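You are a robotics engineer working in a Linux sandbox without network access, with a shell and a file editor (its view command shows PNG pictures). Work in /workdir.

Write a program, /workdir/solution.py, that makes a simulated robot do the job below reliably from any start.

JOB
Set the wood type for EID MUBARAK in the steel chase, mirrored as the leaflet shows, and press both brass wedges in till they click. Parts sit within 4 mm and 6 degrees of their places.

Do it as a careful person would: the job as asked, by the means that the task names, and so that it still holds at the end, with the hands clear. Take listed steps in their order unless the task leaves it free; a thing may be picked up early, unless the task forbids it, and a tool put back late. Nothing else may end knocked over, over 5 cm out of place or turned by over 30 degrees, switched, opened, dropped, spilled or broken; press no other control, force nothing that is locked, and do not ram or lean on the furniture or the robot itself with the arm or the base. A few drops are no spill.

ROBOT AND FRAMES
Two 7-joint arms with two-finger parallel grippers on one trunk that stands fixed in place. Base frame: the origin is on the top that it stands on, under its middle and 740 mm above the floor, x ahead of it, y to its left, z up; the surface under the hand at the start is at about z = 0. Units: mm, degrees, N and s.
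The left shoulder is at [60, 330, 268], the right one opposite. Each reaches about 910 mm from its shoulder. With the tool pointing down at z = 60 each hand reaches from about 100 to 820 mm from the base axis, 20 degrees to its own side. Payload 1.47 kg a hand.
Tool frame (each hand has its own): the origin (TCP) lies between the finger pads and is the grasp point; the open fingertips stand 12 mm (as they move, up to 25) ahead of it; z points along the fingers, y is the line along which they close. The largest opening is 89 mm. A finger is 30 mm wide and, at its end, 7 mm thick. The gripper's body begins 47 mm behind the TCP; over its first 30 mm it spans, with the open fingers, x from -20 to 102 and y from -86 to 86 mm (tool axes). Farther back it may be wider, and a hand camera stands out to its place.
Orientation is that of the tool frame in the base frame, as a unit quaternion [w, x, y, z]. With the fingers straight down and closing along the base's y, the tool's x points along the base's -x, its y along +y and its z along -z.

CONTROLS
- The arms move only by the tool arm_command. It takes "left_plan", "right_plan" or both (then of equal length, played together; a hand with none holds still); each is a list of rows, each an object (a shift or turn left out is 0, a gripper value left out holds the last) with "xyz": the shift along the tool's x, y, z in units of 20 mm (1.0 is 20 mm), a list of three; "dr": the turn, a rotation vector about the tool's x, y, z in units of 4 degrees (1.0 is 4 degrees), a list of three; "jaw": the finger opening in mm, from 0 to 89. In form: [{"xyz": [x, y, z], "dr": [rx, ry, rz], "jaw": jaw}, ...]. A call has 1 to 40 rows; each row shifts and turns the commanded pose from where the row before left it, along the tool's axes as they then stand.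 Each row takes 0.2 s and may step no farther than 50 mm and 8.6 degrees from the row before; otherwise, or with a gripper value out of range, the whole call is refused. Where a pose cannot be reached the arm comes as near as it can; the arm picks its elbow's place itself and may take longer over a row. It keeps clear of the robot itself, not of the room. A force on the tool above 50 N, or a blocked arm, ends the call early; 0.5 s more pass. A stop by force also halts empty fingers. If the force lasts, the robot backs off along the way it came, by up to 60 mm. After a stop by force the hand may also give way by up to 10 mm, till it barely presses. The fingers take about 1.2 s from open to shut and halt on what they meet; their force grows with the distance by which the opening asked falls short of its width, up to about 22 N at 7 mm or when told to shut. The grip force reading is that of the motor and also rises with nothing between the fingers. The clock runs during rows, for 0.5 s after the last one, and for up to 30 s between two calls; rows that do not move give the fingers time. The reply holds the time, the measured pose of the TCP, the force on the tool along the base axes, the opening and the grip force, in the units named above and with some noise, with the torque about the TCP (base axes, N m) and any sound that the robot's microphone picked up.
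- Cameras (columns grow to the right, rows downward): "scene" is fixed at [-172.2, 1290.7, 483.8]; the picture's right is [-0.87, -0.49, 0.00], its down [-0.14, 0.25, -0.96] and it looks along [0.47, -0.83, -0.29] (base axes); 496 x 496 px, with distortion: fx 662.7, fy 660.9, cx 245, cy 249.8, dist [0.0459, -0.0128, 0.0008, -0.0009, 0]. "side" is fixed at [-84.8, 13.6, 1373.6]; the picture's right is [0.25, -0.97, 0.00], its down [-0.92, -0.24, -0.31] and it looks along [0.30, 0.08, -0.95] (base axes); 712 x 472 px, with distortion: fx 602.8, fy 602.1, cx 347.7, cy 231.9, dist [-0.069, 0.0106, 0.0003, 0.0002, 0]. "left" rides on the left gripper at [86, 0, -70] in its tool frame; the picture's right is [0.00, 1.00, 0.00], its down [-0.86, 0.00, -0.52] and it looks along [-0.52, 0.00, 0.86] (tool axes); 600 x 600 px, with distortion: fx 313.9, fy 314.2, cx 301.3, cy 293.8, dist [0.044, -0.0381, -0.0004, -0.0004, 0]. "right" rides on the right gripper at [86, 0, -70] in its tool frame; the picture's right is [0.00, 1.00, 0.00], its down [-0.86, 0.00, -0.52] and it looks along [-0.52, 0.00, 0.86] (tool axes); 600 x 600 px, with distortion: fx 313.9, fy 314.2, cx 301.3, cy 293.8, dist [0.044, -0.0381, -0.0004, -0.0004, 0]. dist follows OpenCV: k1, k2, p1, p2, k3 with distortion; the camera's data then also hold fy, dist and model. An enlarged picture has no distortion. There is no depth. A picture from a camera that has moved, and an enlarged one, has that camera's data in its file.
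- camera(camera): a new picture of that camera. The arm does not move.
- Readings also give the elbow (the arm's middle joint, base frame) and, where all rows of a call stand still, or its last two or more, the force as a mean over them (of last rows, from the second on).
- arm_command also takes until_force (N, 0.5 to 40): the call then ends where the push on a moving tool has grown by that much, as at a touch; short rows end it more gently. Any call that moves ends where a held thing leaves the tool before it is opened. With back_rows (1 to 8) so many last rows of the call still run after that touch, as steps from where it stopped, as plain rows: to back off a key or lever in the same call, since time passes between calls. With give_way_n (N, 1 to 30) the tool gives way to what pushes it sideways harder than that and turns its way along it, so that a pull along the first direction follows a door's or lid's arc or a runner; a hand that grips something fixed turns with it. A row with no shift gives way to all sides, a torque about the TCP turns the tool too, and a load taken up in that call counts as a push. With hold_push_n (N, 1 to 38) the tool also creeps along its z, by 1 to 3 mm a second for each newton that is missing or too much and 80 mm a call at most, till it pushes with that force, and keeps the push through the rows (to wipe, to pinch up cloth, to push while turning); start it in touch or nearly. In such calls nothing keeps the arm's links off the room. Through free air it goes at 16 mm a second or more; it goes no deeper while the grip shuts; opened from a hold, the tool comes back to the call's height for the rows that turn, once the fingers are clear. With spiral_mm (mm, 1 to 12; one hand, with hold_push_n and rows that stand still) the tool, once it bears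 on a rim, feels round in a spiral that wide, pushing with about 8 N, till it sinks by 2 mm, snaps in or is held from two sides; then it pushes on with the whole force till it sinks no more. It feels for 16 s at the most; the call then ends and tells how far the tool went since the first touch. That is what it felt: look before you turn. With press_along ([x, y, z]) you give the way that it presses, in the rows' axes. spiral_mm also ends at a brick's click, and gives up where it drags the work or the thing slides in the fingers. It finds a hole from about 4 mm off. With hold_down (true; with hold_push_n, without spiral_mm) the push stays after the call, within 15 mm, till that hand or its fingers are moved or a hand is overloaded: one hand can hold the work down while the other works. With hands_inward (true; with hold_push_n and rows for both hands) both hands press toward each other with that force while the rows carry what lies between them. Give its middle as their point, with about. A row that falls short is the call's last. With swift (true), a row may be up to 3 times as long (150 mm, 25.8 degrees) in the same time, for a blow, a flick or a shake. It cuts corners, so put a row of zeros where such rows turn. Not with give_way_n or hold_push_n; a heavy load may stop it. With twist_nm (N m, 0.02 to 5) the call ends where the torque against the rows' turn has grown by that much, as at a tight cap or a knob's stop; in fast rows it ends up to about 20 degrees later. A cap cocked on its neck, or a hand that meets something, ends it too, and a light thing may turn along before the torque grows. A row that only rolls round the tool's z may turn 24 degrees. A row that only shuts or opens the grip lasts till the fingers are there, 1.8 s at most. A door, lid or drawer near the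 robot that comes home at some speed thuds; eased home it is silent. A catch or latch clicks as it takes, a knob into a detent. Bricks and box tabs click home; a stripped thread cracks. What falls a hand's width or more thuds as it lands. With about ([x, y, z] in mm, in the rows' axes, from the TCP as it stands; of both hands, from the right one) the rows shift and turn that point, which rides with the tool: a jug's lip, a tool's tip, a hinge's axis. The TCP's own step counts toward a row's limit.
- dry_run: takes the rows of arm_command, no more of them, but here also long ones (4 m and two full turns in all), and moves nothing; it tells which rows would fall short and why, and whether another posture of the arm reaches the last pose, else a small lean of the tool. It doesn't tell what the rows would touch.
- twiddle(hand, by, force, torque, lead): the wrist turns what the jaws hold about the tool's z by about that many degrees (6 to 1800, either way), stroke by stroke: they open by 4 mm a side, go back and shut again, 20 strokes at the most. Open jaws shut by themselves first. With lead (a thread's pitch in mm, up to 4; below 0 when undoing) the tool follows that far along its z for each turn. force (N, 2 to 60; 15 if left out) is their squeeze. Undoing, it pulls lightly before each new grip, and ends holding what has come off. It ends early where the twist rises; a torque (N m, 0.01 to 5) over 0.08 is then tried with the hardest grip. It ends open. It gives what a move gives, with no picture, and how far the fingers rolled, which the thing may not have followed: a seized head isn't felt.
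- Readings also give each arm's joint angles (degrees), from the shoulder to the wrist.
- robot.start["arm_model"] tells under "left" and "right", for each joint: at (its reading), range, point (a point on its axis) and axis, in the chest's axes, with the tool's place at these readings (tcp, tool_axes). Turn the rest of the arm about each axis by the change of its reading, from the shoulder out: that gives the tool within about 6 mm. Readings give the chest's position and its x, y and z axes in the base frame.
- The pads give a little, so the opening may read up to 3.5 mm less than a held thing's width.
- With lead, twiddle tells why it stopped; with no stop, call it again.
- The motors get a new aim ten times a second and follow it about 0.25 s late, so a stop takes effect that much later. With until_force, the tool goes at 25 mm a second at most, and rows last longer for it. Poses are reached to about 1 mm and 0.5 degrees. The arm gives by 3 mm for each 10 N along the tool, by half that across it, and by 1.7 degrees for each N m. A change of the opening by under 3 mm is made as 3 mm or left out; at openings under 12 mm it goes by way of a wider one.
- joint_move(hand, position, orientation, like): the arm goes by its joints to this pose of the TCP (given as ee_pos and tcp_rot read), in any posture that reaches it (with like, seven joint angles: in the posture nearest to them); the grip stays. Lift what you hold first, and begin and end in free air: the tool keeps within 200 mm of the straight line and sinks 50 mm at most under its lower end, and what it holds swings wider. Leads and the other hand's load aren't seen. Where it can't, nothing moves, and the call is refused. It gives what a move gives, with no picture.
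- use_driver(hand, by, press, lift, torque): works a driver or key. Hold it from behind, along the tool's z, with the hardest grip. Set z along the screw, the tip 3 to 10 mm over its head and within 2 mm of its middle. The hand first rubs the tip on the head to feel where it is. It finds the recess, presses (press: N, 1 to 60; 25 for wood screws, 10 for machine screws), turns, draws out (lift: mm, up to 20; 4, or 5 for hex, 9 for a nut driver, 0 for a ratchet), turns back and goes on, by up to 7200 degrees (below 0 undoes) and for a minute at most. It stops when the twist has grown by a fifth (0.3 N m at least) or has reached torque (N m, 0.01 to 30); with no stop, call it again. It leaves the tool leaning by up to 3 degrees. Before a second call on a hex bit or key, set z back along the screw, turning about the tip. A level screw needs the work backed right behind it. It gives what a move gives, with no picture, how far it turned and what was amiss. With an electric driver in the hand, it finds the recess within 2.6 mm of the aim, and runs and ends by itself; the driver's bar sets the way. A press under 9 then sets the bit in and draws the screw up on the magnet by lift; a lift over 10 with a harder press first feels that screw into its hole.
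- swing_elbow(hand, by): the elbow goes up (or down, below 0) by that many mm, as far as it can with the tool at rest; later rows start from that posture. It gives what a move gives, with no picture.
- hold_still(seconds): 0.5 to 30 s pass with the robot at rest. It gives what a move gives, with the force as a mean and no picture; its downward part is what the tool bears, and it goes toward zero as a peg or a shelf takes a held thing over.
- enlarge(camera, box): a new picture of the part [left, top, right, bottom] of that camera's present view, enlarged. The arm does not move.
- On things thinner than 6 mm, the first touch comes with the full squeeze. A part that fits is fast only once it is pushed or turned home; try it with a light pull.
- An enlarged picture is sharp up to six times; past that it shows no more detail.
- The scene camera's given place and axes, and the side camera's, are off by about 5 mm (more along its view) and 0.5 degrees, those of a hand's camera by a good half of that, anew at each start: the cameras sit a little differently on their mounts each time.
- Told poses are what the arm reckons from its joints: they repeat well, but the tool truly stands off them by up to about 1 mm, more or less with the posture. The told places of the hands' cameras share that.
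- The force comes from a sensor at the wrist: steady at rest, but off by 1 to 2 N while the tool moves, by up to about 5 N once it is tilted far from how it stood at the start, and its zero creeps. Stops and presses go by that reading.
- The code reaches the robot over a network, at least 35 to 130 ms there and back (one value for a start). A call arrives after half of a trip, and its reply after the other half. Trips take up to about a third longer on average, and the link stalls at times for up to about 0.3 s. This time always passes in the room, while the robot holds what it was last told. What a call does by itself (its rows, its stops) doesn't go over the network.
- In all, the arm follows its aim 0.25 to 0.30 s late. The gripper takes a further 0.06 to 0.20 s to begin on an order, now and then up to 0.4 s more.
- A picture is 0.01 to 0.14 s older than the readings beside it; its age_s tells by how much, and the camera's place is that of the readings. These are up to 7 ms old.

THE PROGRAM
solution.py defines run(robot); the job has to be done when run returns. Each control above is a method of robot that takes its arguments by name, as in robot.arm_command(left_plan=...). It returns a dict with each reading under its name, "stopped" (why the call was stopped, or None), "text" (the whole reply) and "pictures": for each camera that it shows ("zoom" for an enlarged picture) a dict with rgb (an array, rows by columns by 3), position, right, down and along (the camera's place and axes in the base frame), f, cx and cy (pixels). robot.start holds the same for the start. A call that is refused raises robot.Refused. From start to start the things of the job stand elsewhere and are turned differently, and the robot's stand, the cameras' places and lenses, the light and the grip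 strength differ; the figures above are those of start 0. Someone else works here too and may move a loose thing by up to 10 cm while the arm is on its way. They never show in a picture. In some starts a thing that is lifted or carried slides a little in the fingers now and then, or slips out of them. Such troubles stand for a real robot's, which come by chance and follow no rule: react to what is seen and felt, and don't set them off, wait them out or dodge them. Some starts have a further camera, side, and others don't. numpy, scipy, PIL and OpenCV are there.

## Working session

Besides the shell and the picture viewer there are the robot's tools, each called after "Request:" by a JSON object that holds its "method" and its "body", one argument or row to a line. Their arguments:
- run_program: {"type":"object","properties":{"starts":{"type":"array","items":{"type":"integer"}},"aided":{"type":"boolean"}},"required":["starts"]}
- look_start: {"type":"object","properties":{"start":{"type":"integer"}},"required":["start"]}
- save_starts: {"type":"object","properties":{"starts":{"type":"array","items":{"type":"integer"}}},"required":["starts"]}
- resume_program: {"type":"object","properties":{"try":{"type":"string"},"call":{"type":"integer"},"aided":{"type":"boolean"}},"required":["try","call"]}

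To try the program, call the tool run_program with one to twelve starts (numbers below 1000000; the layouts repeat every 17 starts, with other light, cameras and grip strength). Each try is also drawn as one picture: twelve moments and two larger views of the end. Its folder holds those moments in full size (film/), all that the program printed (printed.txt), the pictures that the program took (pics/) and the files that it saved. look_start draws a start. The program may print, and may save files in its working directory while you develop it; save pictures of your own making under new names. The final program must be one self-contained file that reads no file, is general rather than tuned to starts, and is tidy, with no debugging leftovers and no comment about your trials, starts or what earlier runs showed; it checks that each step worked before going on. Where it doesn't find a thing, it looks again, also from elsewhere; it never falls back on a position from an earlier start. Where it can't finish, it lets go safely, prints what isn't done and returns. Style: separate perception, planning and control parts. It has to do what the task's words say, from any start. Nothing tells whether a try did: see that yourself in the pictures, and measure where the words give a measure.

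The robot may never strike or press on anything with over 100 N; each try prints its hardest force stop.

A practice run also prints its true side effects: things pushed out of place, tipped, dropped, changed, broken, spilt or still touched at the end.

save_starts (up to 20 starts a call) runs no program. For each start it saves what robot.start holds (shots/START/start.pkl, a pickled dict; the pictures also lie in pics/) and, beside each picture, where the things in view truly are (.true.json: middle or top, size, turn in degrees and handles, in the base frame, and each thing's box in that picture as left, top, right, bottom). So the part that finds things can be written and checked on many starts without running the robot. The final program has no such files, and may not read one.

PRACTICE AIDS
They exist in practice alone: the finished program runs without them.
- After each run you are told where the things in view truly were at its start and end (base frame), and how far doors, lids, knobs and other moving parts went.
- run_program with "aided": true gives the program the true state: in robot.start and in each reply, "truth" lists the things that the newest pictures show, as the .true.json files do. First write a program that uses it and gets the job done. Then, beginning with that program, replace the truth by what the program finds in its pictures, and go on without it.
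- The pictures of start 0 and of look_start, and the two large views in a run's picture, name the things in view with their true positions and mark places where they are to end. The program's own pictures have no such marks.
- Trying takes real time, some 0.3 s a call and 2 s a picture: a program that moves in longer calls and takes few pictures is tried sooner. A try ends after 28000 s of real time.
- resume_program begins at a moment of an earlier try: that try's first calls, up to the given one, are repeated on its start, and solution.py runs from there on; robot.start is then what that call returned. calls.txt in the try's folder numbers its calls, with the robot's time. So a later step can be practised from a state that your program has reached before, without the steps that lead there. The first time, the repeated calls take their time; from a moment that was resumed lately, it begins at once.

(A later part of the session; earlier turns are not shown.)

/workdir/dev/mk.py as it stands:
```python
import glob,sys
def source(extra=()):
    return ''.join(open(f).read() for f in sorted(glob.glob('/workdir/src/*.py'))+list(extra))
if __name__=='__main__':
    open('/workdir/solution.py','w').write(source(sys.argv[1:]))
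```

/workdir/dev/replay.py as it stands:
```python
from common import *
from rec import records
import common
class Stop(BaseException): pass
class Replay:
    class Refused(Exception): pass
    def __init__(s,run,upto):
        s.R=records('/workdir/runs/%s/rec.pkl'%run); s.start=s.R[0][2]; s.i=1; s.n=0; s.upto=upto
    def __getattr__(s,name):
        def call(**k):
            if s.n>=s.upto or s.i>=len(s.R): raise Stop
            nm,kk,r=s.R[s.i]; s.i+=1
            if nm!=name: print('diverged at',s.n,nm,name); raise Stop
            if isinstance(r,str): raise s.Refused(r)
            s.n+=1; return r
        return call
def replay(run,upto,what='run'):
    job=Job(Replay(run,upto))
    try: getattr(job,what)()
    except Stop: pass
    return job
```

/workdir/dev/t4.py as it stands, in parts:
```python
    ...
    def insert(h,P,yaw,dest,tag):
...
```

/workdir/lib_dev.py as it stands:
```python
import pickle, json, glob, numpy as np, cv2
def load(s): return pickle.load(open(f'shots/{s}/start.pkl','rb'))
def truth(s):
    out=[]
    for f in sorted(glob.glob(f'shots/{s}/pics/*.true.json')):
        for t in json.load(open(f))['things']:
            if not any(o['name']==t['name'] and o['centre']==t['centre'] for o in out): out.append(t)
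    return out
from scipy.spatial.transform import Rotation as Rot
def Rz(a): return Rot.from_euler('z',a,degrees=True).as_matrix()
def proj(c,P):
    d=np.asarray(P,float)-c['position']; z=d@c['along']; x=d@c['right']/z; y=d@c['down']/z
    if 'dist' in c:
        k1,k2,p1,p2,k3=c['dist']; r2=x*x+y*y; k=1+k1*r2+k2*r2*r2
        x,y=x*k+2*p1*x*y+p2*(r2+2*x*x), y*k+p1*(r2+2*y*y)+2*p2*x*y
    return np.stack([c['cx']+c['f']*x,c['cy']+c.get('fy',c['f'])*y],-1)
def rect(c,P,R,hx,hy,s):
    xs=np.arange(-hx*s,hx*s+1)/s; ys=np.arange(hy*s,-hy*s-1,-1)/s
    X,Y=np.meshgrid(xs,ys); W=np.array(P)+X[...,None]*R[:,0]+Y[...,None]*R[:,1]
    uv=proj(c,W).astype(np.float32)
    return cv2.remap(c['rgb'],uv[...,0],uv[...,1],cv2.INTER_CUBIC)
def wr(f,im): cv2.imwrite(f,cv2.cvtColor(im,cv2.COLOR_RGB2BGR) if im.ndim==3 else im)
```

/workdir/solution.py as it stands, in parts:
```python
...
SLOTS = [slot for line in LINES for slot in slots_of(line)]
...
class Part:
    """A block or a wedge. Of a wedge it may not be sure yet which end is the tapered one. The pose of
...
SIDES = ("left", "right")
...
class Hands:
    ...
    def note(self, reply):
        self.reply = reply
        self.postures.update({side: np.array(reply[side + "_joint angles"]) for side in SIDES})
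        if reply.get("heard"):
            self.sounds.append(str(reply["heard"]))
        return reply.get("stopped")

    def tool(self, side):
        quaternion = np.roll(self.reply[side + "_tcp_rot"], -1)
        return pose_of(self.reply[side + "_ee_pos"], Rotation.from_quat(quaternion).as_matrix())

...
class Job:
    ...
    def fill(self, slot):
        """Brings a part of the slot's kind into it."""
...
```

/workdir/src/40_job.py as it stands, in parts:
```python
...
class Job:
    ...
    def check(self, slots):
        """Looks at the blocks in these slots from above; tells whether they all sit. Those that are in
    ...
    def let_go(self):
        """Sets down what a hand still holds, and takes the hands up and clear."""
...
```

```bash
cd /workdir && sed -n '42,48p;112,116p;134,196p' dev/mock.py | cut -c1-260
```

```text
    def throw(s,p,near,r,up=None):
        for _ in range(500):
            x=np.r_[near[:2]+s.rng.uniform(-r,r,2),0]
            l=apply(inverse(s.leaflet),x)
            if np.linalg.norm(x[:2]-near[:2])<r and l[1]<-35 and x[0]>130 and min(np.linalg.norm(x[:2]-a.shoulder[:2]) for a in s.arms.values())>110 and all(box_distance(b,x+5*Z)>28 for b in s.boxes(p)): break
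        R=turn(Z,s.rng.uniform(-180,180))@(level(p.pose,upper_axis(p.pose) if up is None else up))
        p.pose=shift(*x)@R; p.pose=shift(z=-lowest(p.kind,p.pose))@p.pose
    def reply(s,**k):
        r={'t':s.t,'stopped':None,'text':''}
        for h in SIDES:
            T=s.arms[h].forward(s.q[h])[0]; r.update({h+'_ee_pos':np.round(T[:3,3],1).tolist(),h+'_tcp_rot':np.roll(Rotation.from_matrix(T[:3,:3]).as_quat(),1).tolist(),h+'_opening':round(s.open[h],1),h+'_joint angles':s.q[h].tolist(),h+'_contact_force':[0,0,0
        r.update(k); return r
    def jaw(s,h,o):
        T=s.arms[h].forward(s.q[h])[0]; s.t+=abs(o-s.open[h])/70
        if h in s.held:
            if o>s.open[h]:
                p,_=s.held.pop(h); up=upper_axis(p.pose); p.pose=shift(*p.pose[:3,3])@level(p.pose,up); p.pose=shift(z=s.floor(p)-lowest(p.kind,p.pose))@p.pose; s.open[h]=o
            return
        if o<s.open[h]:
            for p in s.parts:
                rel=inverse(T)@p.pose; k=np.abs(rel[1,:3]).argmax(); w=2*HALF[p.kind][k]
                if abs(rel[0,3])<22 and abs(rel[1,3])<s.open[h]/2 and -8<rel[2,3]<tip_reach(w)+14 and o<w:
                    log('     mock grip',p.kind,'off',rel[1,3],'angle',float(np.degrees(np.arccos(min(1,abs(rel[1,k]))))))
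                    ax=rel[:3,k]*np.sign(rel[1,k]); hinge=unit(np.cross(ax,Y)); rel=shift(rel[0,3],0,rel[2,3])@turn(hinge,swing(hinge,ax,Y))@pose_of(axes=rel[:3,:3])
                    s.held[h]=(p,rel); s.open[h]=w-.5; s.will=s.rng.random()<s.slip; return
        s.open[h]=o
    def trouble(s,h):
        if h in s.held and s.will and s.held[h][0].pose[2,3]>40 and s.rng.random()<.15:
            p,rel=s.held[h]; s.will=False
            if s.rng.random()<.5: s.held[h]=(p,shift(s.rng.normal(0,2),0,2.5)@shift(*rel[:3,3])@turn(Y,s.rng.normal(0,5))@pose_of(axes=rel[:3,:3])); s.event('slid',p.kind)
            else: del s.held[h]; s.open[h]-=9; s.throw(p,p.pose[:3,3],120,[Z,Z,X,-Y,-Z][s.rng.integers(5)]); s.event('dropped',p.kind,upper_axis(p.pose))
        if s.moves and s.rng.random()<.004:
            c=[p for p in s.parts if not s.floor(p) in(5,6.4) and p not in [x[0] for x in s.held.values()]]
            if c: p=c[s.rng.integers(len(c))]; s.throw(p,p.pose[:3,3],100); s.moves-=1; s.event('moved',p.kind)
    def arm_command(s,until_force=None,**k):
        (n,rows),=k.items(); h=n[:-5]; worst=99; stop=None; heard=None
        if not 1<=len(rows)<=40: raise Refused('rows')
        for r,T in zip(rows,list(s.poses(h,rows))):
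            if 'jaw' in r: s.jaw(h,r['jaw'])
            s.t+=max(.2,distance(T,s.aim[h])/25 if until_force else 0)
            for T in between(s.aim[h],T,1 if until_force else 15):
                way,ok=s.arms[h].follow(s.q[h][None],[T]); q0=s.q[h]
                if not ok[0]: s.event('IK short',h); stop='short'; break
                w=s.place(h,way[0,0]); down=T[2,3]<s.aim[h][2,3]-.01
                if s.open[h]<3:
                    for p in s.parts:
                        if p.kind=='wedge' and box_distance(body('wedge',p.pose),placed_balls(T,finger_balls(0))[:,:3]).min()<-1:
                            w=99
                            if p not in s.snapped: s.snapped.append(p); heard='a snap'; p.pose=shift(z=-1.4)@p.pose
                            else: stop='force'
                if until_force and down and h in s.held and lowest(s.held[h][0].kind,s.held[h][0].pose)<s.floor(s.held[h][0])-1.5: stop='force'
                if stop: s.place(h,q0); break
                worst=min(worst,w); s.aim[h]=T
            if stop: break
            s.trouble(h)
        if worst<0 and not s.open[h]<3: s.event('CLASH row',h,round(worst,1))
        s.t+=.6; return s.reply(stopped=stop,heard=heard)
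    def joint_move(s,hand,position,orientation,like):
        h=hand; T=pose_of(position,Rotation.from_quat(np.roll(orientation,-1)).as_matrix()); way,ok=s.arms[h].follow(np.array([like]),[T,T])
        if not ok[0]: raise Refused('unreachable')
        q0,q1=s.q[h],way[0,-1]; worst=min(s.place(h,q0+(q1-q0)*a) for a in np.linspace(0,1,int(np.abs(q1-q0).max()/4)+2)); s.aim[h]=T; s.t+=np.abs(q1-q0).max()/46+1
        if worst<0: s.event('CLASH joint',h,round(worst,1))
        s.trouble(h); return s.reply()
    def camera(s,camera): s.t+=.1; s.npic+=1; return dict(stopped=None,text='',pictures={camera:s.render(camera) if camera in SIDES else s.st['pictures'][camera]})
    def enlarge(s,camera,box): s.t+=.1; s.npic+=1; return dict(stopped=None,text='',pictures={'zoom':s.render(camera,box)})
    npic=0
    def verdict(s):
        sc=Scene(); sc.chase=s.chase; n=0
        for sl in SLOTS: n+=any(p.kind==sl.kind and np.linalg.norm(sc.misfit(p,sl)[0])<4 and sc.misfit(p,sl)[1]<6 for p in s.parts)
        return '%d/14 set, %d snapped, %d pics; %s'%(n,len(s.snapped),s.npic,'; '.join(s.events))
if __name__=='__main__':
    os.makedirs('/tmp/mock',exist_ok=True)
    o=dict(a.split('=') for a in sys.argv[1:] if '=' in a)
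    for L in [int(a) for a in sys.argv[1:] if '=' not in a]:
        m=Mock(L,int(o.get('seed',0)),float(o.get('slip',0)),int(o.get('moves',0))); print('== layout',L); run(m,'/tmp/mock/rec%d.pkl'%L if 'rec' in o else None,'/tmp/mock/log%d.txt'%L); print(m.verdict(),flush=True)
```

```bash
cd /workdir && cat > dev/snap.py <<'E'
# snap.py RUN CALL : the job's state at that call, for dev/resume.py
import sys,pickle,importlib.util; sys.path.insert(0,'/workdir/dev')
from replay import Replay,Stop
run,n=sys.argv[1],int(sys.argv[2])
spec=importlib.util.spec_from_file_location('old','/workdir/runs/%s/solution.py'%run); old=importlib.util.module_from_spec(spec); spec.loader.exec_module(old)
R=Replay(run,n); job=old.Job(R)
try: job.run()
except Stop: pass
S=job.scene; idx=lambda p: next((k for k,s in enumerate(old.SLOTS) if s is p.slot),None)
pickle.dump(dict(start=R.start,leaflet=S.leaflet,chase=S.chase,boards=S.boards,points=S.table_points,mounts=job.hands.mounts,last=getattr(S,'last_seen',{}),
   parts=[(p.kind,p.pose,p.sure,idx(p),p.held) for p in S.parts]),open('/workdir/state.pkl','wb'))
print(R.n,[(p.kind,idx(p),p.held) for p in S.parts])
E
cat > dev/resume.py <<'E'

def _resumed(robot):
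    st = _pickle.load(open('/workdir/state.pkl', 'rb')); now = robot.start; robot.start = st['start']
    job = Job(robot); job.hands.note(robot.hold_still(seconds=0.5)); job.hands.aims = {s: job.hands.tool(s) for s in SIDES}; job.hands.mounts = st['mounts']
    S = job.scene; S.leaflet, S.chase, S.boards, S.table_points, S.last_seen = st['leaflet'], st['chase'], st['boards'], st['points'], st['last']
    for kind, pose, sure, k, held in st['parts']:
        p = Part(kind, pose, sure); p.slot = None if k is None else SLOTS[k]; S.parts.append(p)
    return job
def _run(robot):
    job = _resumed(robot)
    try: EXPERIMENT(job)
    except CannotFinish as e: print('cannot', e)
    job.let_go()
E
cat > /tmp/exp.py <<'E'
def EXPERIMENT(job):
    job.scene.last_seen['E'] = np.array([367., 107, 60])
    job.fill(SLOTS[1]); job.fill(SLOTS[2]); print(job.check(SLOTS[:3]))
E
sed -i 's/^    npic=0/    npic=0\n    def hold_still(s,seconds): s.t+=seconds; return s.reply()/' dev/mock.py
python3 dev/snap.py 013_start1 53 && python3 dev/mk.py dev/wrap.py dev/resume.py /tmp/exp.py && (OMP_NUM_THREADS=1 python3 dev/mock.py 6 8 > /tmp/m1.txt 2>&1 &) ; sleep 1
```

```text
53 [('wedge', None, False), ('wedge', None, False), ('I', None, False), ('crescent', 0, False), ('A', None, False), ('B', None, False), ('U', None, False), ('M', None, False), ('star', None, False), ('K', None, False), ('D', None, False), ('R', None, False), ('A', None, False)]
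```

Request:
{"method": "resume_program", "body": {
  "try": "013_start1",
  "call": 53
}}

```text
start 1: the program ran to its end; ended at 132 s after 43 calls; force stops 0; side effects: none; picture: runs/014_start1/film.png
truly, at the start (base frame, mm): steel type chase middle [329.0, 98.0, 8.0], turned -92.0 degrees; crescent type block middle [458.0, -8.0, 12.0], turned 17.0 degrees; letter e type block middle [473.0, 420.0, 16.0], turned 123.0 degrees; letter i type block middle [435.0, 181.0, 12.0], turned 121.0 degrees; letter d type block middle [193.0, 173.0, 12.0], turned -97.0 degrees; star type block middle [116.0, 138.0, 12.0], turned 154.0 degrees; letter m type block middle [338.0, -266.0, 12.0], turned -129.0 degrees; letter u type block middle [396.0, 333.0, 20.0], turned 173.0 degrees; letter b type block middle [527.0, -170.0, 12.0], turned 78.0 degrees; letter a type block middle [244.0, -181.0, 20.0], turned 93.0 degrees; letter r type block middle [262.0, 421.0, 20.0], turned 118.0 degrees; letter a type block middle [455.0, 81.0, 12.0], turned -115.0 degrees; letter k type block middle [201.0, -8.0, 12.0], turned 123.0 degrees; brass wedge middle [434.0, 278.0, 16.0], turned 65.0 degrees; brass wedge middle [492.0, 196.0, 8.0], turned 19.0 degrees; type leaflet middle [619.0, 90.0, 133.0], turned -90.0 degrees
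truly, at the end (base frame, mm): steel type chase middle [329.0, 98.0, 8.0], turned -92.0 degrees; crescent type block middle [355.0, 42.0, 17.0], turned -92.0 degrees; letter e type block middle [356.0, 69.0, 17.0], turned -92.0 degrees; letter i type block middle [357.0, 87.0, 17.0], turned -92.0 degrees; letter d type block middle [193.0, 173.0, 12.0], turned -97.0 degrees; star type block middle [116.0, 138.0, 12.0], turned 154.0 degrees; letter m type block middle [338.0, -266.0, 12.0], turned -129.0 degrees; letter u type block middle [396.0, 333.0, 20.0], turned 173.0 degrees; letter b type block middle [527.0, -170.0, 12.0], turned 78.0 degrees; letter a type block middle [244.0, -181.0, 20.0], turned 93.0 degrees; letter r type block middle [262.0, 421.0, 20.0], turned 118.0 degrees; letter a type block middle [455.0, 81.0, 12.0], turned -115.0 degrees; letter k type block middle [201.0, -8.0, 12.0], turned 123.0 degrees; brass wedge middle [434.0, 278.0, 16.0], turned 64.0 degrees; brass wedge middle [492.0, 196.0, 8.0], turned 19.0 degrees; type board middle [329.0, -152.0, 4.0], turned -89.0 degrees
True
sim 132 s, real 114 s, 43 calls
```

```bash
cd /workdir; cat /tmp/m1.txt | tail -40; wc -l src/*.py; ls runs | tail -20
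```

```text
== layout 6
Done: the type is set and both wedges are pressed home.
sim 432 s, real 88 s, 378 calls
14/14 set, 2 snapped, 79 pics; 
== layout 8
Done: the type is set and both wedges are pressed home.
sim 476 s, real 77 s, 427 calls
14/14 set, 2 snapped, 86 pics; 
   174 src/00_head.py
   314 src/10_perception.py
   373 src/11_finding.py
   229 src/12_scene.py
   169 src/20_arm.py
   169 src/21_space.py
   278 src/22_steps.py
   107 src/30_control.py
   480 src/40_job.py
  2293 total
008_start3
009_start0
009_start5
010_start0
010_start5
011_start0
011_start5
012_start0
012_start2
012_start3
012_start5
013_start1
013_start10
013_start12
013_start4
013_start6
013_start7
013_start8
013_start9
014_start1
```

```bash
cd /workdir; cat src/40_job.py
```

```text
# ======================================================================================
# The job
# ======================================================================================

TOUCH_FORCE, PRESS_FORCES = 6.0, (30.0, 39.0)
RELEASE_ROOM = 8.0
# Where the hand aims beside a part's place, along and across the slot, after it was blocked so many times.
ASIDE = ((0, 0), (0, 0), (-1.5, 0.8), (1.5, -0.8), (-1.5, -0.8), (1.5, 0.8))
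ALL_ROUND = [(heading, 0) for heading in range(0, 360, 45)]


class CannotFinish(Exception):
    pass


class Job:
    def __init__(self, robot):
        self.start = robot.start
        self.hands = Hands(robot)
        self.scene = Scene()
        self.planner = Planner(robot.start, self.scene, self.hands.postures)
        self.clicked, self.doubted, self.in_view = [], [], []

    # ---- Getting about ----

    def travel(self, side, posture, pose=None, load=None):
        """Takes an arm to a posture by joint moves, or by rows where those are refused; tells whether it did."""
        hands, avoid = self.hands, []
        for _ in range(10):
            space = self.planner.space(side, hands.opening(side), load=load)
            route = space.joint_route(hands.postures[side], posture, avoid)
            if route is None:
                return False
            for via in route:
                before, last = hands.postures[side], np.array_equal(via, posture)
                aim = pose if last and pose is not None else space.arm.forward(via)[0]
                stop = hands.joint_move(side, aim, via)
                if stop == "refused":
                    poses = space.tool_way(before, via)
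                    if poses is None or not hands.can_follow(side, poses):
                        avoid.append(np.array([before, via]))
                        break
                    stop = hands.follow(side, [*poses[:-1], aim])
                if stop or last:
                    return not stop
                if np.abs(hands.postures[side] - via).max() > 10:
                    break
        return False

    def park(self, side):
        return self.planner.is_parked(side) or self.travel(side, self.planner.parking(side))

    def reach(self, side, posture, pose):
        """Brings an empty hand to a pose, with the other arm out of its way."""
        self.park(SIDES[1 - SIDES.index(side)])
        if np.abs(self.hands.postures[side] - posture).max() < 20:
            poses = between(self.hands.aims[side], pose)
            if self.planner.space(side, self.hands.opening(side)).hand_slack(poses).min() > 3:
                if not self.hands.follow(side, poses):
                    return True
        return self.travel(side, posture, pose)

    def reach_any(self, poses, costs=None, sides=SIDES):
        """Brings a hand to one of the poses; gives its side and the pose's index, or None."""
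        for side, posture, k in self.planner.look(poses, sides, costs)[:4]:
            if self.reach(side, posture, poses[k]):
                return side, k
        return None

    def carry(self, side, part, above, put):
        """Takes a held part to the pose above its place, level where the arm can."""
        hands, width = self.hands, self.hands.opening(side)
        load = body(part.kind, inverse(hands.aims[side]) @ part.pose)
        space = self.planner.space(side, width, load=load)
        cost, poses = space.level_route(hands.postures[side], hands.aims[side], above, between(above, put))
        if cost < 20 and hands.can_follow(side, [*poses, put]):
            arrived = not hands.follow(side, poses)
        else:
            higher = shift(z=25) @ above
            _, postures, costs = space.stances(put, between(put, higher))
            costs = costs + self.planner.effort(side, postures)
            arrived = not hands.follow(side, lift_of(hands.aims[side], 25)) and any(
                hands.holds(side, width) and self.travel(side, postures[k], higher, load) for k in np.argsort(costs)[:3])
            arrived = arrived and not hands.follow(side, [above])
        part.pose = hands.aims[side] @ load.pose
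        return arrived

    # ---- Looking ----

    def well_seen(self, picture, steepest=50.0):
        balls = [np.vstack([arm.column, arm.balls(self.hands.postures[side])]) for side, arm in self.planner.arms.items()]
        balls += [b for side in SIDES for b in [placed_balls(self.hands.tool(side), BODY_BALLS)]
                  if np.linalg.norm(b[:, :3] - picture.eye, axis=1).min() > 30]
        return self.scene.well_seen(picture, np.vstack([MAST_BALLS, *balls]), steepest)

    def inspect(self, side, place, radius=85.0):
        """Takes a sharp picture round a place and brings the scene up to date with it."""
        scene, picture = self.scene, self.hands.picture(side, place, radius)
        sees_chase = scene.follow_chase(picture)
        self.in_view = scene.take_in(picture, self.well_seen(picture, 62))
        for part in self.in_view:
            if sees_chase and part.slot and part not in self.clicked and not scene.sits(part, part.slot):
                part.slot = None
        return picture

    def looks_at(self, place, radius, headings, slants, most, apart):
        """Inspects a place from one side after another, and yields the pictures."""
        tried = []
        while len(tried) < most:
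            poses, costs = slanted_views(place, headings, slants, self.hands.mounts["left"], tried, apart)
            choice = self.reach_any(poses, costs) if poses else None
            if choice is None:
                return
            picture = self.inspect(choice[0], place, radius)
            tried.append(picture.eye)
            yield picture

    def scan(self, side, picture):
        """Looks closer at what may be unknown parts in a wide picture; gives the cells that it covers."""
        scene, mask = self.scene, self.well_seen(picture)
        scene.follow_chase(picture, search=True)
        left, misses = mask.copy(), 0
        while misses < 2 and not scene.is_complete():
            spots = scene.unknown_spots(picture, left)
            if not spots:
                break
            count, place = len(scene.parts), spots[0][1]
            self.inspect(side, place)
            left &= np.linalg.norm((TABLE - place)[..., :2], axis=-1) > 30
            misses += len(scene.parts) <= count
        return mask

    def search(self, unseen, found, height, pictures=None):
        """Looks over the table from a height, where most is unseen, until something is found."""
        unseen, tried = unseen.copy(), []
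        enough = 0.015 * unseen.sum()
        while not found() and unseen.sum() > enough and len(tried) < 12:
            poses, costs = survey_poses(unseen, height, self.hands.mounts["left"], tried)
            choice = self.reach_any(poses, costs) if poses else None
            if choice is None:
                break
            tried.append(poses[choice[1]])
            picture = self.hands.picture(choice[0])
            unseen[self.scan(choice[0], picture)] = 0
            if pictures is not None:
                pictures.append(picture)
        return found()

    def likely_cells(self, near=None):
        """Weights for where on the table to look first: round a place, else before the leaflet."""
        reach = np.min([np.linalg.norm((TABLE - arm.shoulder)[..., :2], axis=-1) for arm in self.planner.arms.values()], 0)
        cells = self.scene.open_table() & (reach > 75) & (reach < 800) & (np.linalg.norm(TABLE, axis=-1) > 80)
        if near is not None:
            return cells * (np.linalg.norm((TABLE - near)[..., :2], axis=-1) < 150) * 1.0
        x, y, _ = np.moveaxis(apply(inverse(self.scene.leaflet), TABLE), -1, 0)
        return cells * (TABLE[..., 0] > 60) * (np.abs(x) < 470) * (y > -470) * (y < 130) * 1.0

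    def find_leaflet(self):
        """Calibrates the hands' cameras and finds the leaflet, raising and tilting the hands if need be."""
        hands, shots = self.hands, self.start["pictures"]
        fixed = [Picture(shot) for name, shot in shots.items() if name not in SIDES]
        taken = {side: [shots[side]] for side in SIDES}
        pictures = []
        for tilt, yaw in ((0, 0), (22, 0), (0, 35), (0, -70)):
            for side in SIDES:
                if tilt or yaw:
                    aim = hands.aims[side]
                    hands.follow(side, [shift(z=2 * tilt) @ shift(*aim[:3, 3]) @ turn(Z, yaw) @ pose_of(axes=aim[:3, :3]) @ turn(Y, -tilt)])
                    taken[side].append(hands.shoot(side))
                hands.calibrate(side, taken[side])
                pictures.append(hands.as_picture(side, taken[side][-1]))
            self.scene.leaflet = find_leaflet(fixed + pictures)
            if self.scene.leaflet is not None:
                return pictures
        raise CannotFinish("the leaflet was not found")

    def survey(self):
        scene = self.scene
        pictures = self.find_leaflet()
        unseen = self.likely_cells()
        for side, picture in zip(SIDES, pictures[-2:]):
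            unseen[self.scan(side, picture)] = 0
        self.search(unseen, lambda: False, 370, pictures)
        self.find(lambda: scene.chase is not None, "the chase")
        pose, matches = refine_leaflet(pictures, scene.leaflet)
        if matches.max() > 0.5:
            scene.leaflet = pose
        scene.boards = find_boards(pictures, scene.open_table() & ~scene.over_chase(TABLE, 4))

    def find(self, found, name, near=None):
        """Searches near a place first, then all over the table and from lower down."""
        if near is not None and self.search(self.likely_cells(near), found, 260):
            return
        for height in (330, 250):
            if self.search(self.likely_cells(), found, height):
                return
        raise CannotFinish(name + " was not found")

    def find_parts(self, kind):
        """Finds what is lacking of a kind. Where one was last seen, it may also lean or lie on its side."""
        scene, near = self.scene, self.scene.last_seen.get(kind)
        if near is not None:
            for picture in self.looks_at(near * (1, 1, 0) + 15 * Z, 125, ALL_ROUND, ((40, 0), (25, 3)), 6, 110):
                if scene.lacks(kind) and kind != "wedge":
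                    scene.find_tumbled(picture, kind, near, 108)
                if not scene.lacks(kind):
                    return
        self.find(lambda: not scene.lacks(kind), "the " + kind, near)

    def study_wedge(self, wedge):
        """Looks along a wedge's length until it is sure which end is the tapered one."""
        length = np.degrees(np.arctan2(wedge.pose[1, 1], wedge.pose[0, 1]))
        headings = [(length + end + askew, abs(askew) / 12) for end in (0, 180) for askew in (0, 25, -25)]
        for picture in self.looks_at(wedge.pose[:3, 3], 55, headings, ((38, 0), (28, 1)), 3, 70):
            if wedge in self.scene.parts:
                self.scene.find_taper(picture, wedge)
            if wedge.sure or wedge not in self.scene.parts:
                return

    def check(self, slots):
        """Looks at the blocks in these slots from above; tells whether they all sit. Those that are in
        none of several views are given up."""
        unseen = [part for part in self.scene.parts if part.kind != "wedge" and any(part.slot is slot for slot in slots)]
        middle = np.mean([part.pose[:3, 3] for part in unseen], 0)
        for _ in self.looks_at(middle, 125, ALL_ROUND, ((12, 0), (28, 2)), 4, 70):
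            unseen = [part for part in unseen if part in self.scene.parts and part not in self.in_view]
            if not unseen:
                break
        for part in unseen:
            self.scene.forget(part)
        return all(self.scene.in_slot(slot) for slot in slots)

    # ---- Moving a part ----

    def pick(self, part, step):
        """Looks at a part from above it, grips and lifts it. Gives None when it holds it, else what was amiss."""
        hands, side, grasp = self.hands, step.side, step.grasp
        expected = part.pose
        if not self.reach(side, step.posture, approach_of(expected @ grasp.pose)[-1]):
            return "unreachable"
        self.inspect(side, expected[:3, 3])
        if part not in self.scene.parts or distance(part.pose, expected) > 9 or angle_between(part.pose, expected) > 9:
            return "elsewhere"
        pick = part.pose @ grasp.pose
        way_in = np.array([*approach_of(pick)[-2::-1], pick])
        if self.planner.space(side, grasp.opening, part).hand_slack(way_in).min() < -0.8:
            return "elsewhere"
        if not hands.can_follow(side, [*way_in, *lift_of(pick)]):
            return "unreachable"
        if abs(hands.opening(side) - grasp.opening) > 2:
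            hands.set_jaw(side, grasp.opening)
        hands.follow(side, way_in, until_force=TOUCH_FORCE)
        amiss = "missed"
        if distance(hands.tool(side), pick) < 2.5:
            hands.set_jaw(side, grasp.width - 10)
            if hands.holds(side, grasp.width):
                height = max(LIFT + CHASE_FLOOR - lowest(part.kind, part.pose), 20)
                gently = TOUCH_FORCE if self.scene.over_chase(pick[:3, 3], 10) else None
                hands.follow(side, lift_of(hands.aims[side], height), until_force=gently)
                if hands.tool(side)[2, 3] > pick[2, 3] + 5 or not hands.holds(side, grasp.width):
                    part.pose, part.held, part.slot = hands.aims[side] @ inverse(grasp.pose), True, None
                    return None
                amiss = "fast"
            hands.set_jaw(side, grasp.opening)
        hands.follow(side, approach_of(hands.aims[side]))
        return amiss

    def put(self, part, step):
        """Takes a held part to the step's goal and lowers it there; tells whether it stands there."""
        hands, scene, side = self.hands, self.scene, step.side
        in_hand, goal_in_chase = inverse(step.grasp.pose), inverse(scene.chase) @ step.goal
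        blocked = 0

        def entry():
            pose = entry_of(part.kind, scene.chase @ goal_in_chase) @ shift(*ASIDE[blocked]) if step.final else step.goal
            return pose @ inverse(in_hand)

        for _ in range(len(ASIDE)):
            if not hands.holds(side, step.grasp.width) or not self.carry(side, part, shift(z=LIFT) @ entry(), entry()):
                return False
            picture = hands.picture(side)
            tool = hands.tool(side)
            part.pose = tool @ in_hand
            if step.final and part.kind == "wedge" and part not in self.doubted and hangs_upside_down(picture, part.pose, tool):
                part.sure = False
                self.doubted.append(part)
                return False
            if scene.follow_held(picture, part, tool):
                in_hand = inverse(tool) @ part.pose
            part.pose = hands.aims[side] @ in_hand
            if step.final and not scene.follow_chase(picture, search=True) and not self.find_chase_holding(side, part):
                return False
            above = shift(z=LIFT) @ entry()
            if distance(above, hands.aims[side]) < 10 and angle_between(above, hands.aims[side]) < 12:
                stands = self.lower(part, step, entry())
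                if stands or not step.final or not hands.holds(side, step.grasp.width):
                    return stands
                blocked += 1
        return False

    def lower(self, part, step, entry):
        """Lowers a held part by feel, and slides a block along its slot to its neighbour. Tells whether it
        got down; if not, it is raised again."""
        hands, side, is_wedge = self.hands, step.side, part.kind == "wedge"
        in_hand = inverse(hands.aims[side]) @ part.pose
        near, bottom = shift(z=LIFT - 8) @ entry, shift(z=1.0 if step.final else -1.0) @ entry
        hands.follow(side, [near, *between(near, bottom, 3)], until_force=TOUCH_FORCE)
        short = hands.tool(side)[2, 3] - entry[2, 3]
        if not step.final and short > 4:
            self.scene.bumps.append(step.goal[:3, 3])
        is_down = short < (11 if not step.final else 5.5 if is_wedge else 2.5) and hands.holds(side, step.grasp.width)
        if not is_down:
            hands.follow(side, lift_of(hands.aims[side], max(LIFT - short, 1)))
        elif step.final and not is_wedge:
            slid = shift(*self.scene.chase[:3, 0] * (SIDE_GAP + 0.3)) @ bottom
            hands.follow(side, between(hands.aims[side], slid, 1.5), until_force=TOUCH_FORCE)
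        part.pose = hands.aims[side] @ in_hand
        return is_down

    def find_chase_holding(self, side, part):
        """Looks for the chase from higher up, with a part in the hand."""
        hands = self.hands
        in_hand = inverse(hands.aims[side]) @ part.pose
        for _ in range(2):
            higher = lift_of(hands.aims[side], 90)
            if not self.planner.space(side).can_follow(hands.postures[side], higher) or hands.follow(side, higher):
                return False
            part.pose = hands.aims[side] @ in_hand
            if self.scene.follow_chase(hands.picture(side), search=True):
                return True
        return False

    def put_aside(self, part, step):
        """Brings a held part over a free spot, if it can, and lowers it as it hangs."""
        hands, side = self.hands, step.side
        in_hand, up = inverse(hands.aims[side]) @ part.pose, upper_axis(part.pose)
        for spot in self.planner.spots(part):
            put = shift(*spot[:2], np.abs(up) @ HALF[part.kind]) @ level(part.pose, up) @ inverse(in_hand)
            if not hands.holds(side, step.grasp.width):
                return
            is_free = self.planner.space(side, step.grasp.opening).hand_slack(put[None])[0] > 0
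            if is_free and self.carry(side, part, shift(z=LIFT) @ put, put):
                break
        self.set_down(side, part)

    def set_down(self, side, part):
        """Lowers a held part straight down until it touches."""
        start = self.hands.aims[side]
        bottom = shift(z=-1.5 - lowest(part.kind, part.pose)) @ start
        self.hands.follow(side, between(start, bottom, 5), until_force=TOUCH_FORCE)
        part.pose = self.hands.aims[side] @ inverse(start) @ part.pose

    def release(self, side, part):
        part.held, part.felt = False, True
        self.hands.set_jaw(side, max(self.hands.opening(side), 20) + RELEASE_ROOM)
        self.hands.follow(side, lift_of(self.hands.aims[side], CLEAR_HEIGHT))

    def take_step(self, part, step):
        """Carries out a step and looks at where the part is then. Gives what was amiss, or None."""
        amiss = self.pick(part, step)
        if amiss:
            return amiss
        if not self.put(part, step):
            amiss = "unreachable"
            self.put_aside(part, step)
        if not self.hands.holds(step.side, step.grasp.width):
            amiss = "lost"
            self.scene.forget(part)
        self.release(step.side, part)
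        self.inspect(step.side, part.pose[:3, 3] * (1, 1, 0) + 15 * Z, 110)
        return amiss

    # ---- Filling the chase ----

    def fill(self, slot):
        """Brings a part of the slot's kind into it."""
        scene, failed, looked_again = self.scene, [], False
        for _ in range(24):
            if scene.lacks(slot.kind):
                self.find_parts(slot.kind)
            goal = scene.chase @ slot.pose
            part = min(scene.loose(slot.kind), key=lambda loose: distance(loose.pose, goal))
            if scene.sits(part, slot):
                part.slot = slot
                return
            if not part.sure:
                self.study_wedge(part)
                if part not in scene.parts:
                    continue
            moved, step = self.planner.next_move(part, goal, [key for key in failed if failed.count(key) > 1])
            if moved in self.clicked or step is None and looked_again:
                break
            if step is None:
                failed, looked_again, moved.felt = [], True, False
                next(self.looks_at(moved.pose[:3, 3], 85, ALL_ROUND, ((12, 0), (28, 2)), 1, 0), None)
                continue
            amiss = self.take_step(moved, step)
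            if amiss in (None, "lost"):
                failed, looked_again = [], False
            else:
                failed += [step.key] * (2 if amiss == "unreachable" else 1)
                moved.felt &= amiss != "missed"
        raise CannotFinish("the " + slot.kind + " could not be set")

    def press(self, wedge):
        """Presses a wedge home with the shut fingertips; tells whether it clicked."""
        hands = self.hands
        for force in PRESS_FORCES:
            for side, posture, touch in self.planner.pressing(wedge)[:3]:
                above, near, heard = shift(z=CLEAR_HEIGHT) @ touch, shift(z=5) @ touch, len(hands.sounds)
                hands.set_jaw(side, 0)
                if not self.reach(side, posture, above):
                    continue
                if not hands.follow(side, between(above, near), until_force=TOUCH_FORCE):
                    hands.follow(side, between(near, shift(z=-4 - 0.3 * force) @ touch, 1), until_force=force)
                hands.follow(side, [above], jaw=47)
                if any(word in sound for sound in hands.sounds[heard:] for word in ("snap", "click")):
                    return True
                self.inspect(side, wedge.pose[:3, 3], 110)
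                break
            if wedge.slot is None:
                break
        return False

    def is_fast(self, wedge):
        """Tries with a light pull whether a wedge that did not click is fast. If not, it is taken out."""
        step = self.planner.clearing(wedge, ())
        if step is not None and self.take_step(wedge, step) == "fast":
            return True
        wedge.sure = False
        return False

    def set_line(self, line):
        """Sets a line's blocks in their order, checks them, and locks them with a wedge."""
        scene, slots = self.scene, [slot for slot in SLOTS if slot.line is line]
        for _ in range(3 * len(slots)):
            empty = [slot for slot in slots if scene.in_slot(slot) is None]
            if not empty:
                wedge = scene.in_slot(slots[-1])
                if self.press(wedge) or wedge.slot and self.is_fast(wedge):
                    self.clicked.append(wedge)
                    return
            elif empty[0].kind != "wedge" or self.check(slots[:-1]):
                self.fill(empty[0])
        raise CannotFinish("a line could not be locked")

    def run(self):
        self.survey()
        for line in LINES:
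            self.set_line(line)
        if not self.check(SLOTS):
            raise CannotFinish("not all blocks were seen in their places at the end")

    def let_go(self):
        """Sets down what a hand still holds, and takes the hands up and clear."""
        hands = self.hands
        for part in [part for part in self.scene.parts if part.held]:
            side = min(SIDES, key=lambda side: distance(hands.aims[side], part.pose))
            self.set_down(side, part)
            self.release(side, part)
        for side in SIDES:
            if hands.aims[side][2, 3] < 140:
                hands.follow(side, lift_of(hands.aims[side], 150 - hands.aims[side][2, 3]), until_force=20)

    def report(self):
        missing = ", ".join(slot.kind for slot in SLOTS if self.scene.in_slot(slot) is None) or "nothing"
        return "not in its place: %s; wedges pressed home: %d of %d" % (missing, len(self.clicked), len(LINES))


def run(robot):
    job = Job(robot)
    try:
        job.run()
        print("Done: the type is set and both wedges are pressed home.")
    except (CannotFinish, robot.Refused) as reason:
        print("Not finished: %s (%s)." % (reason, job.report()))
    finally:
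        job.let_go()
```

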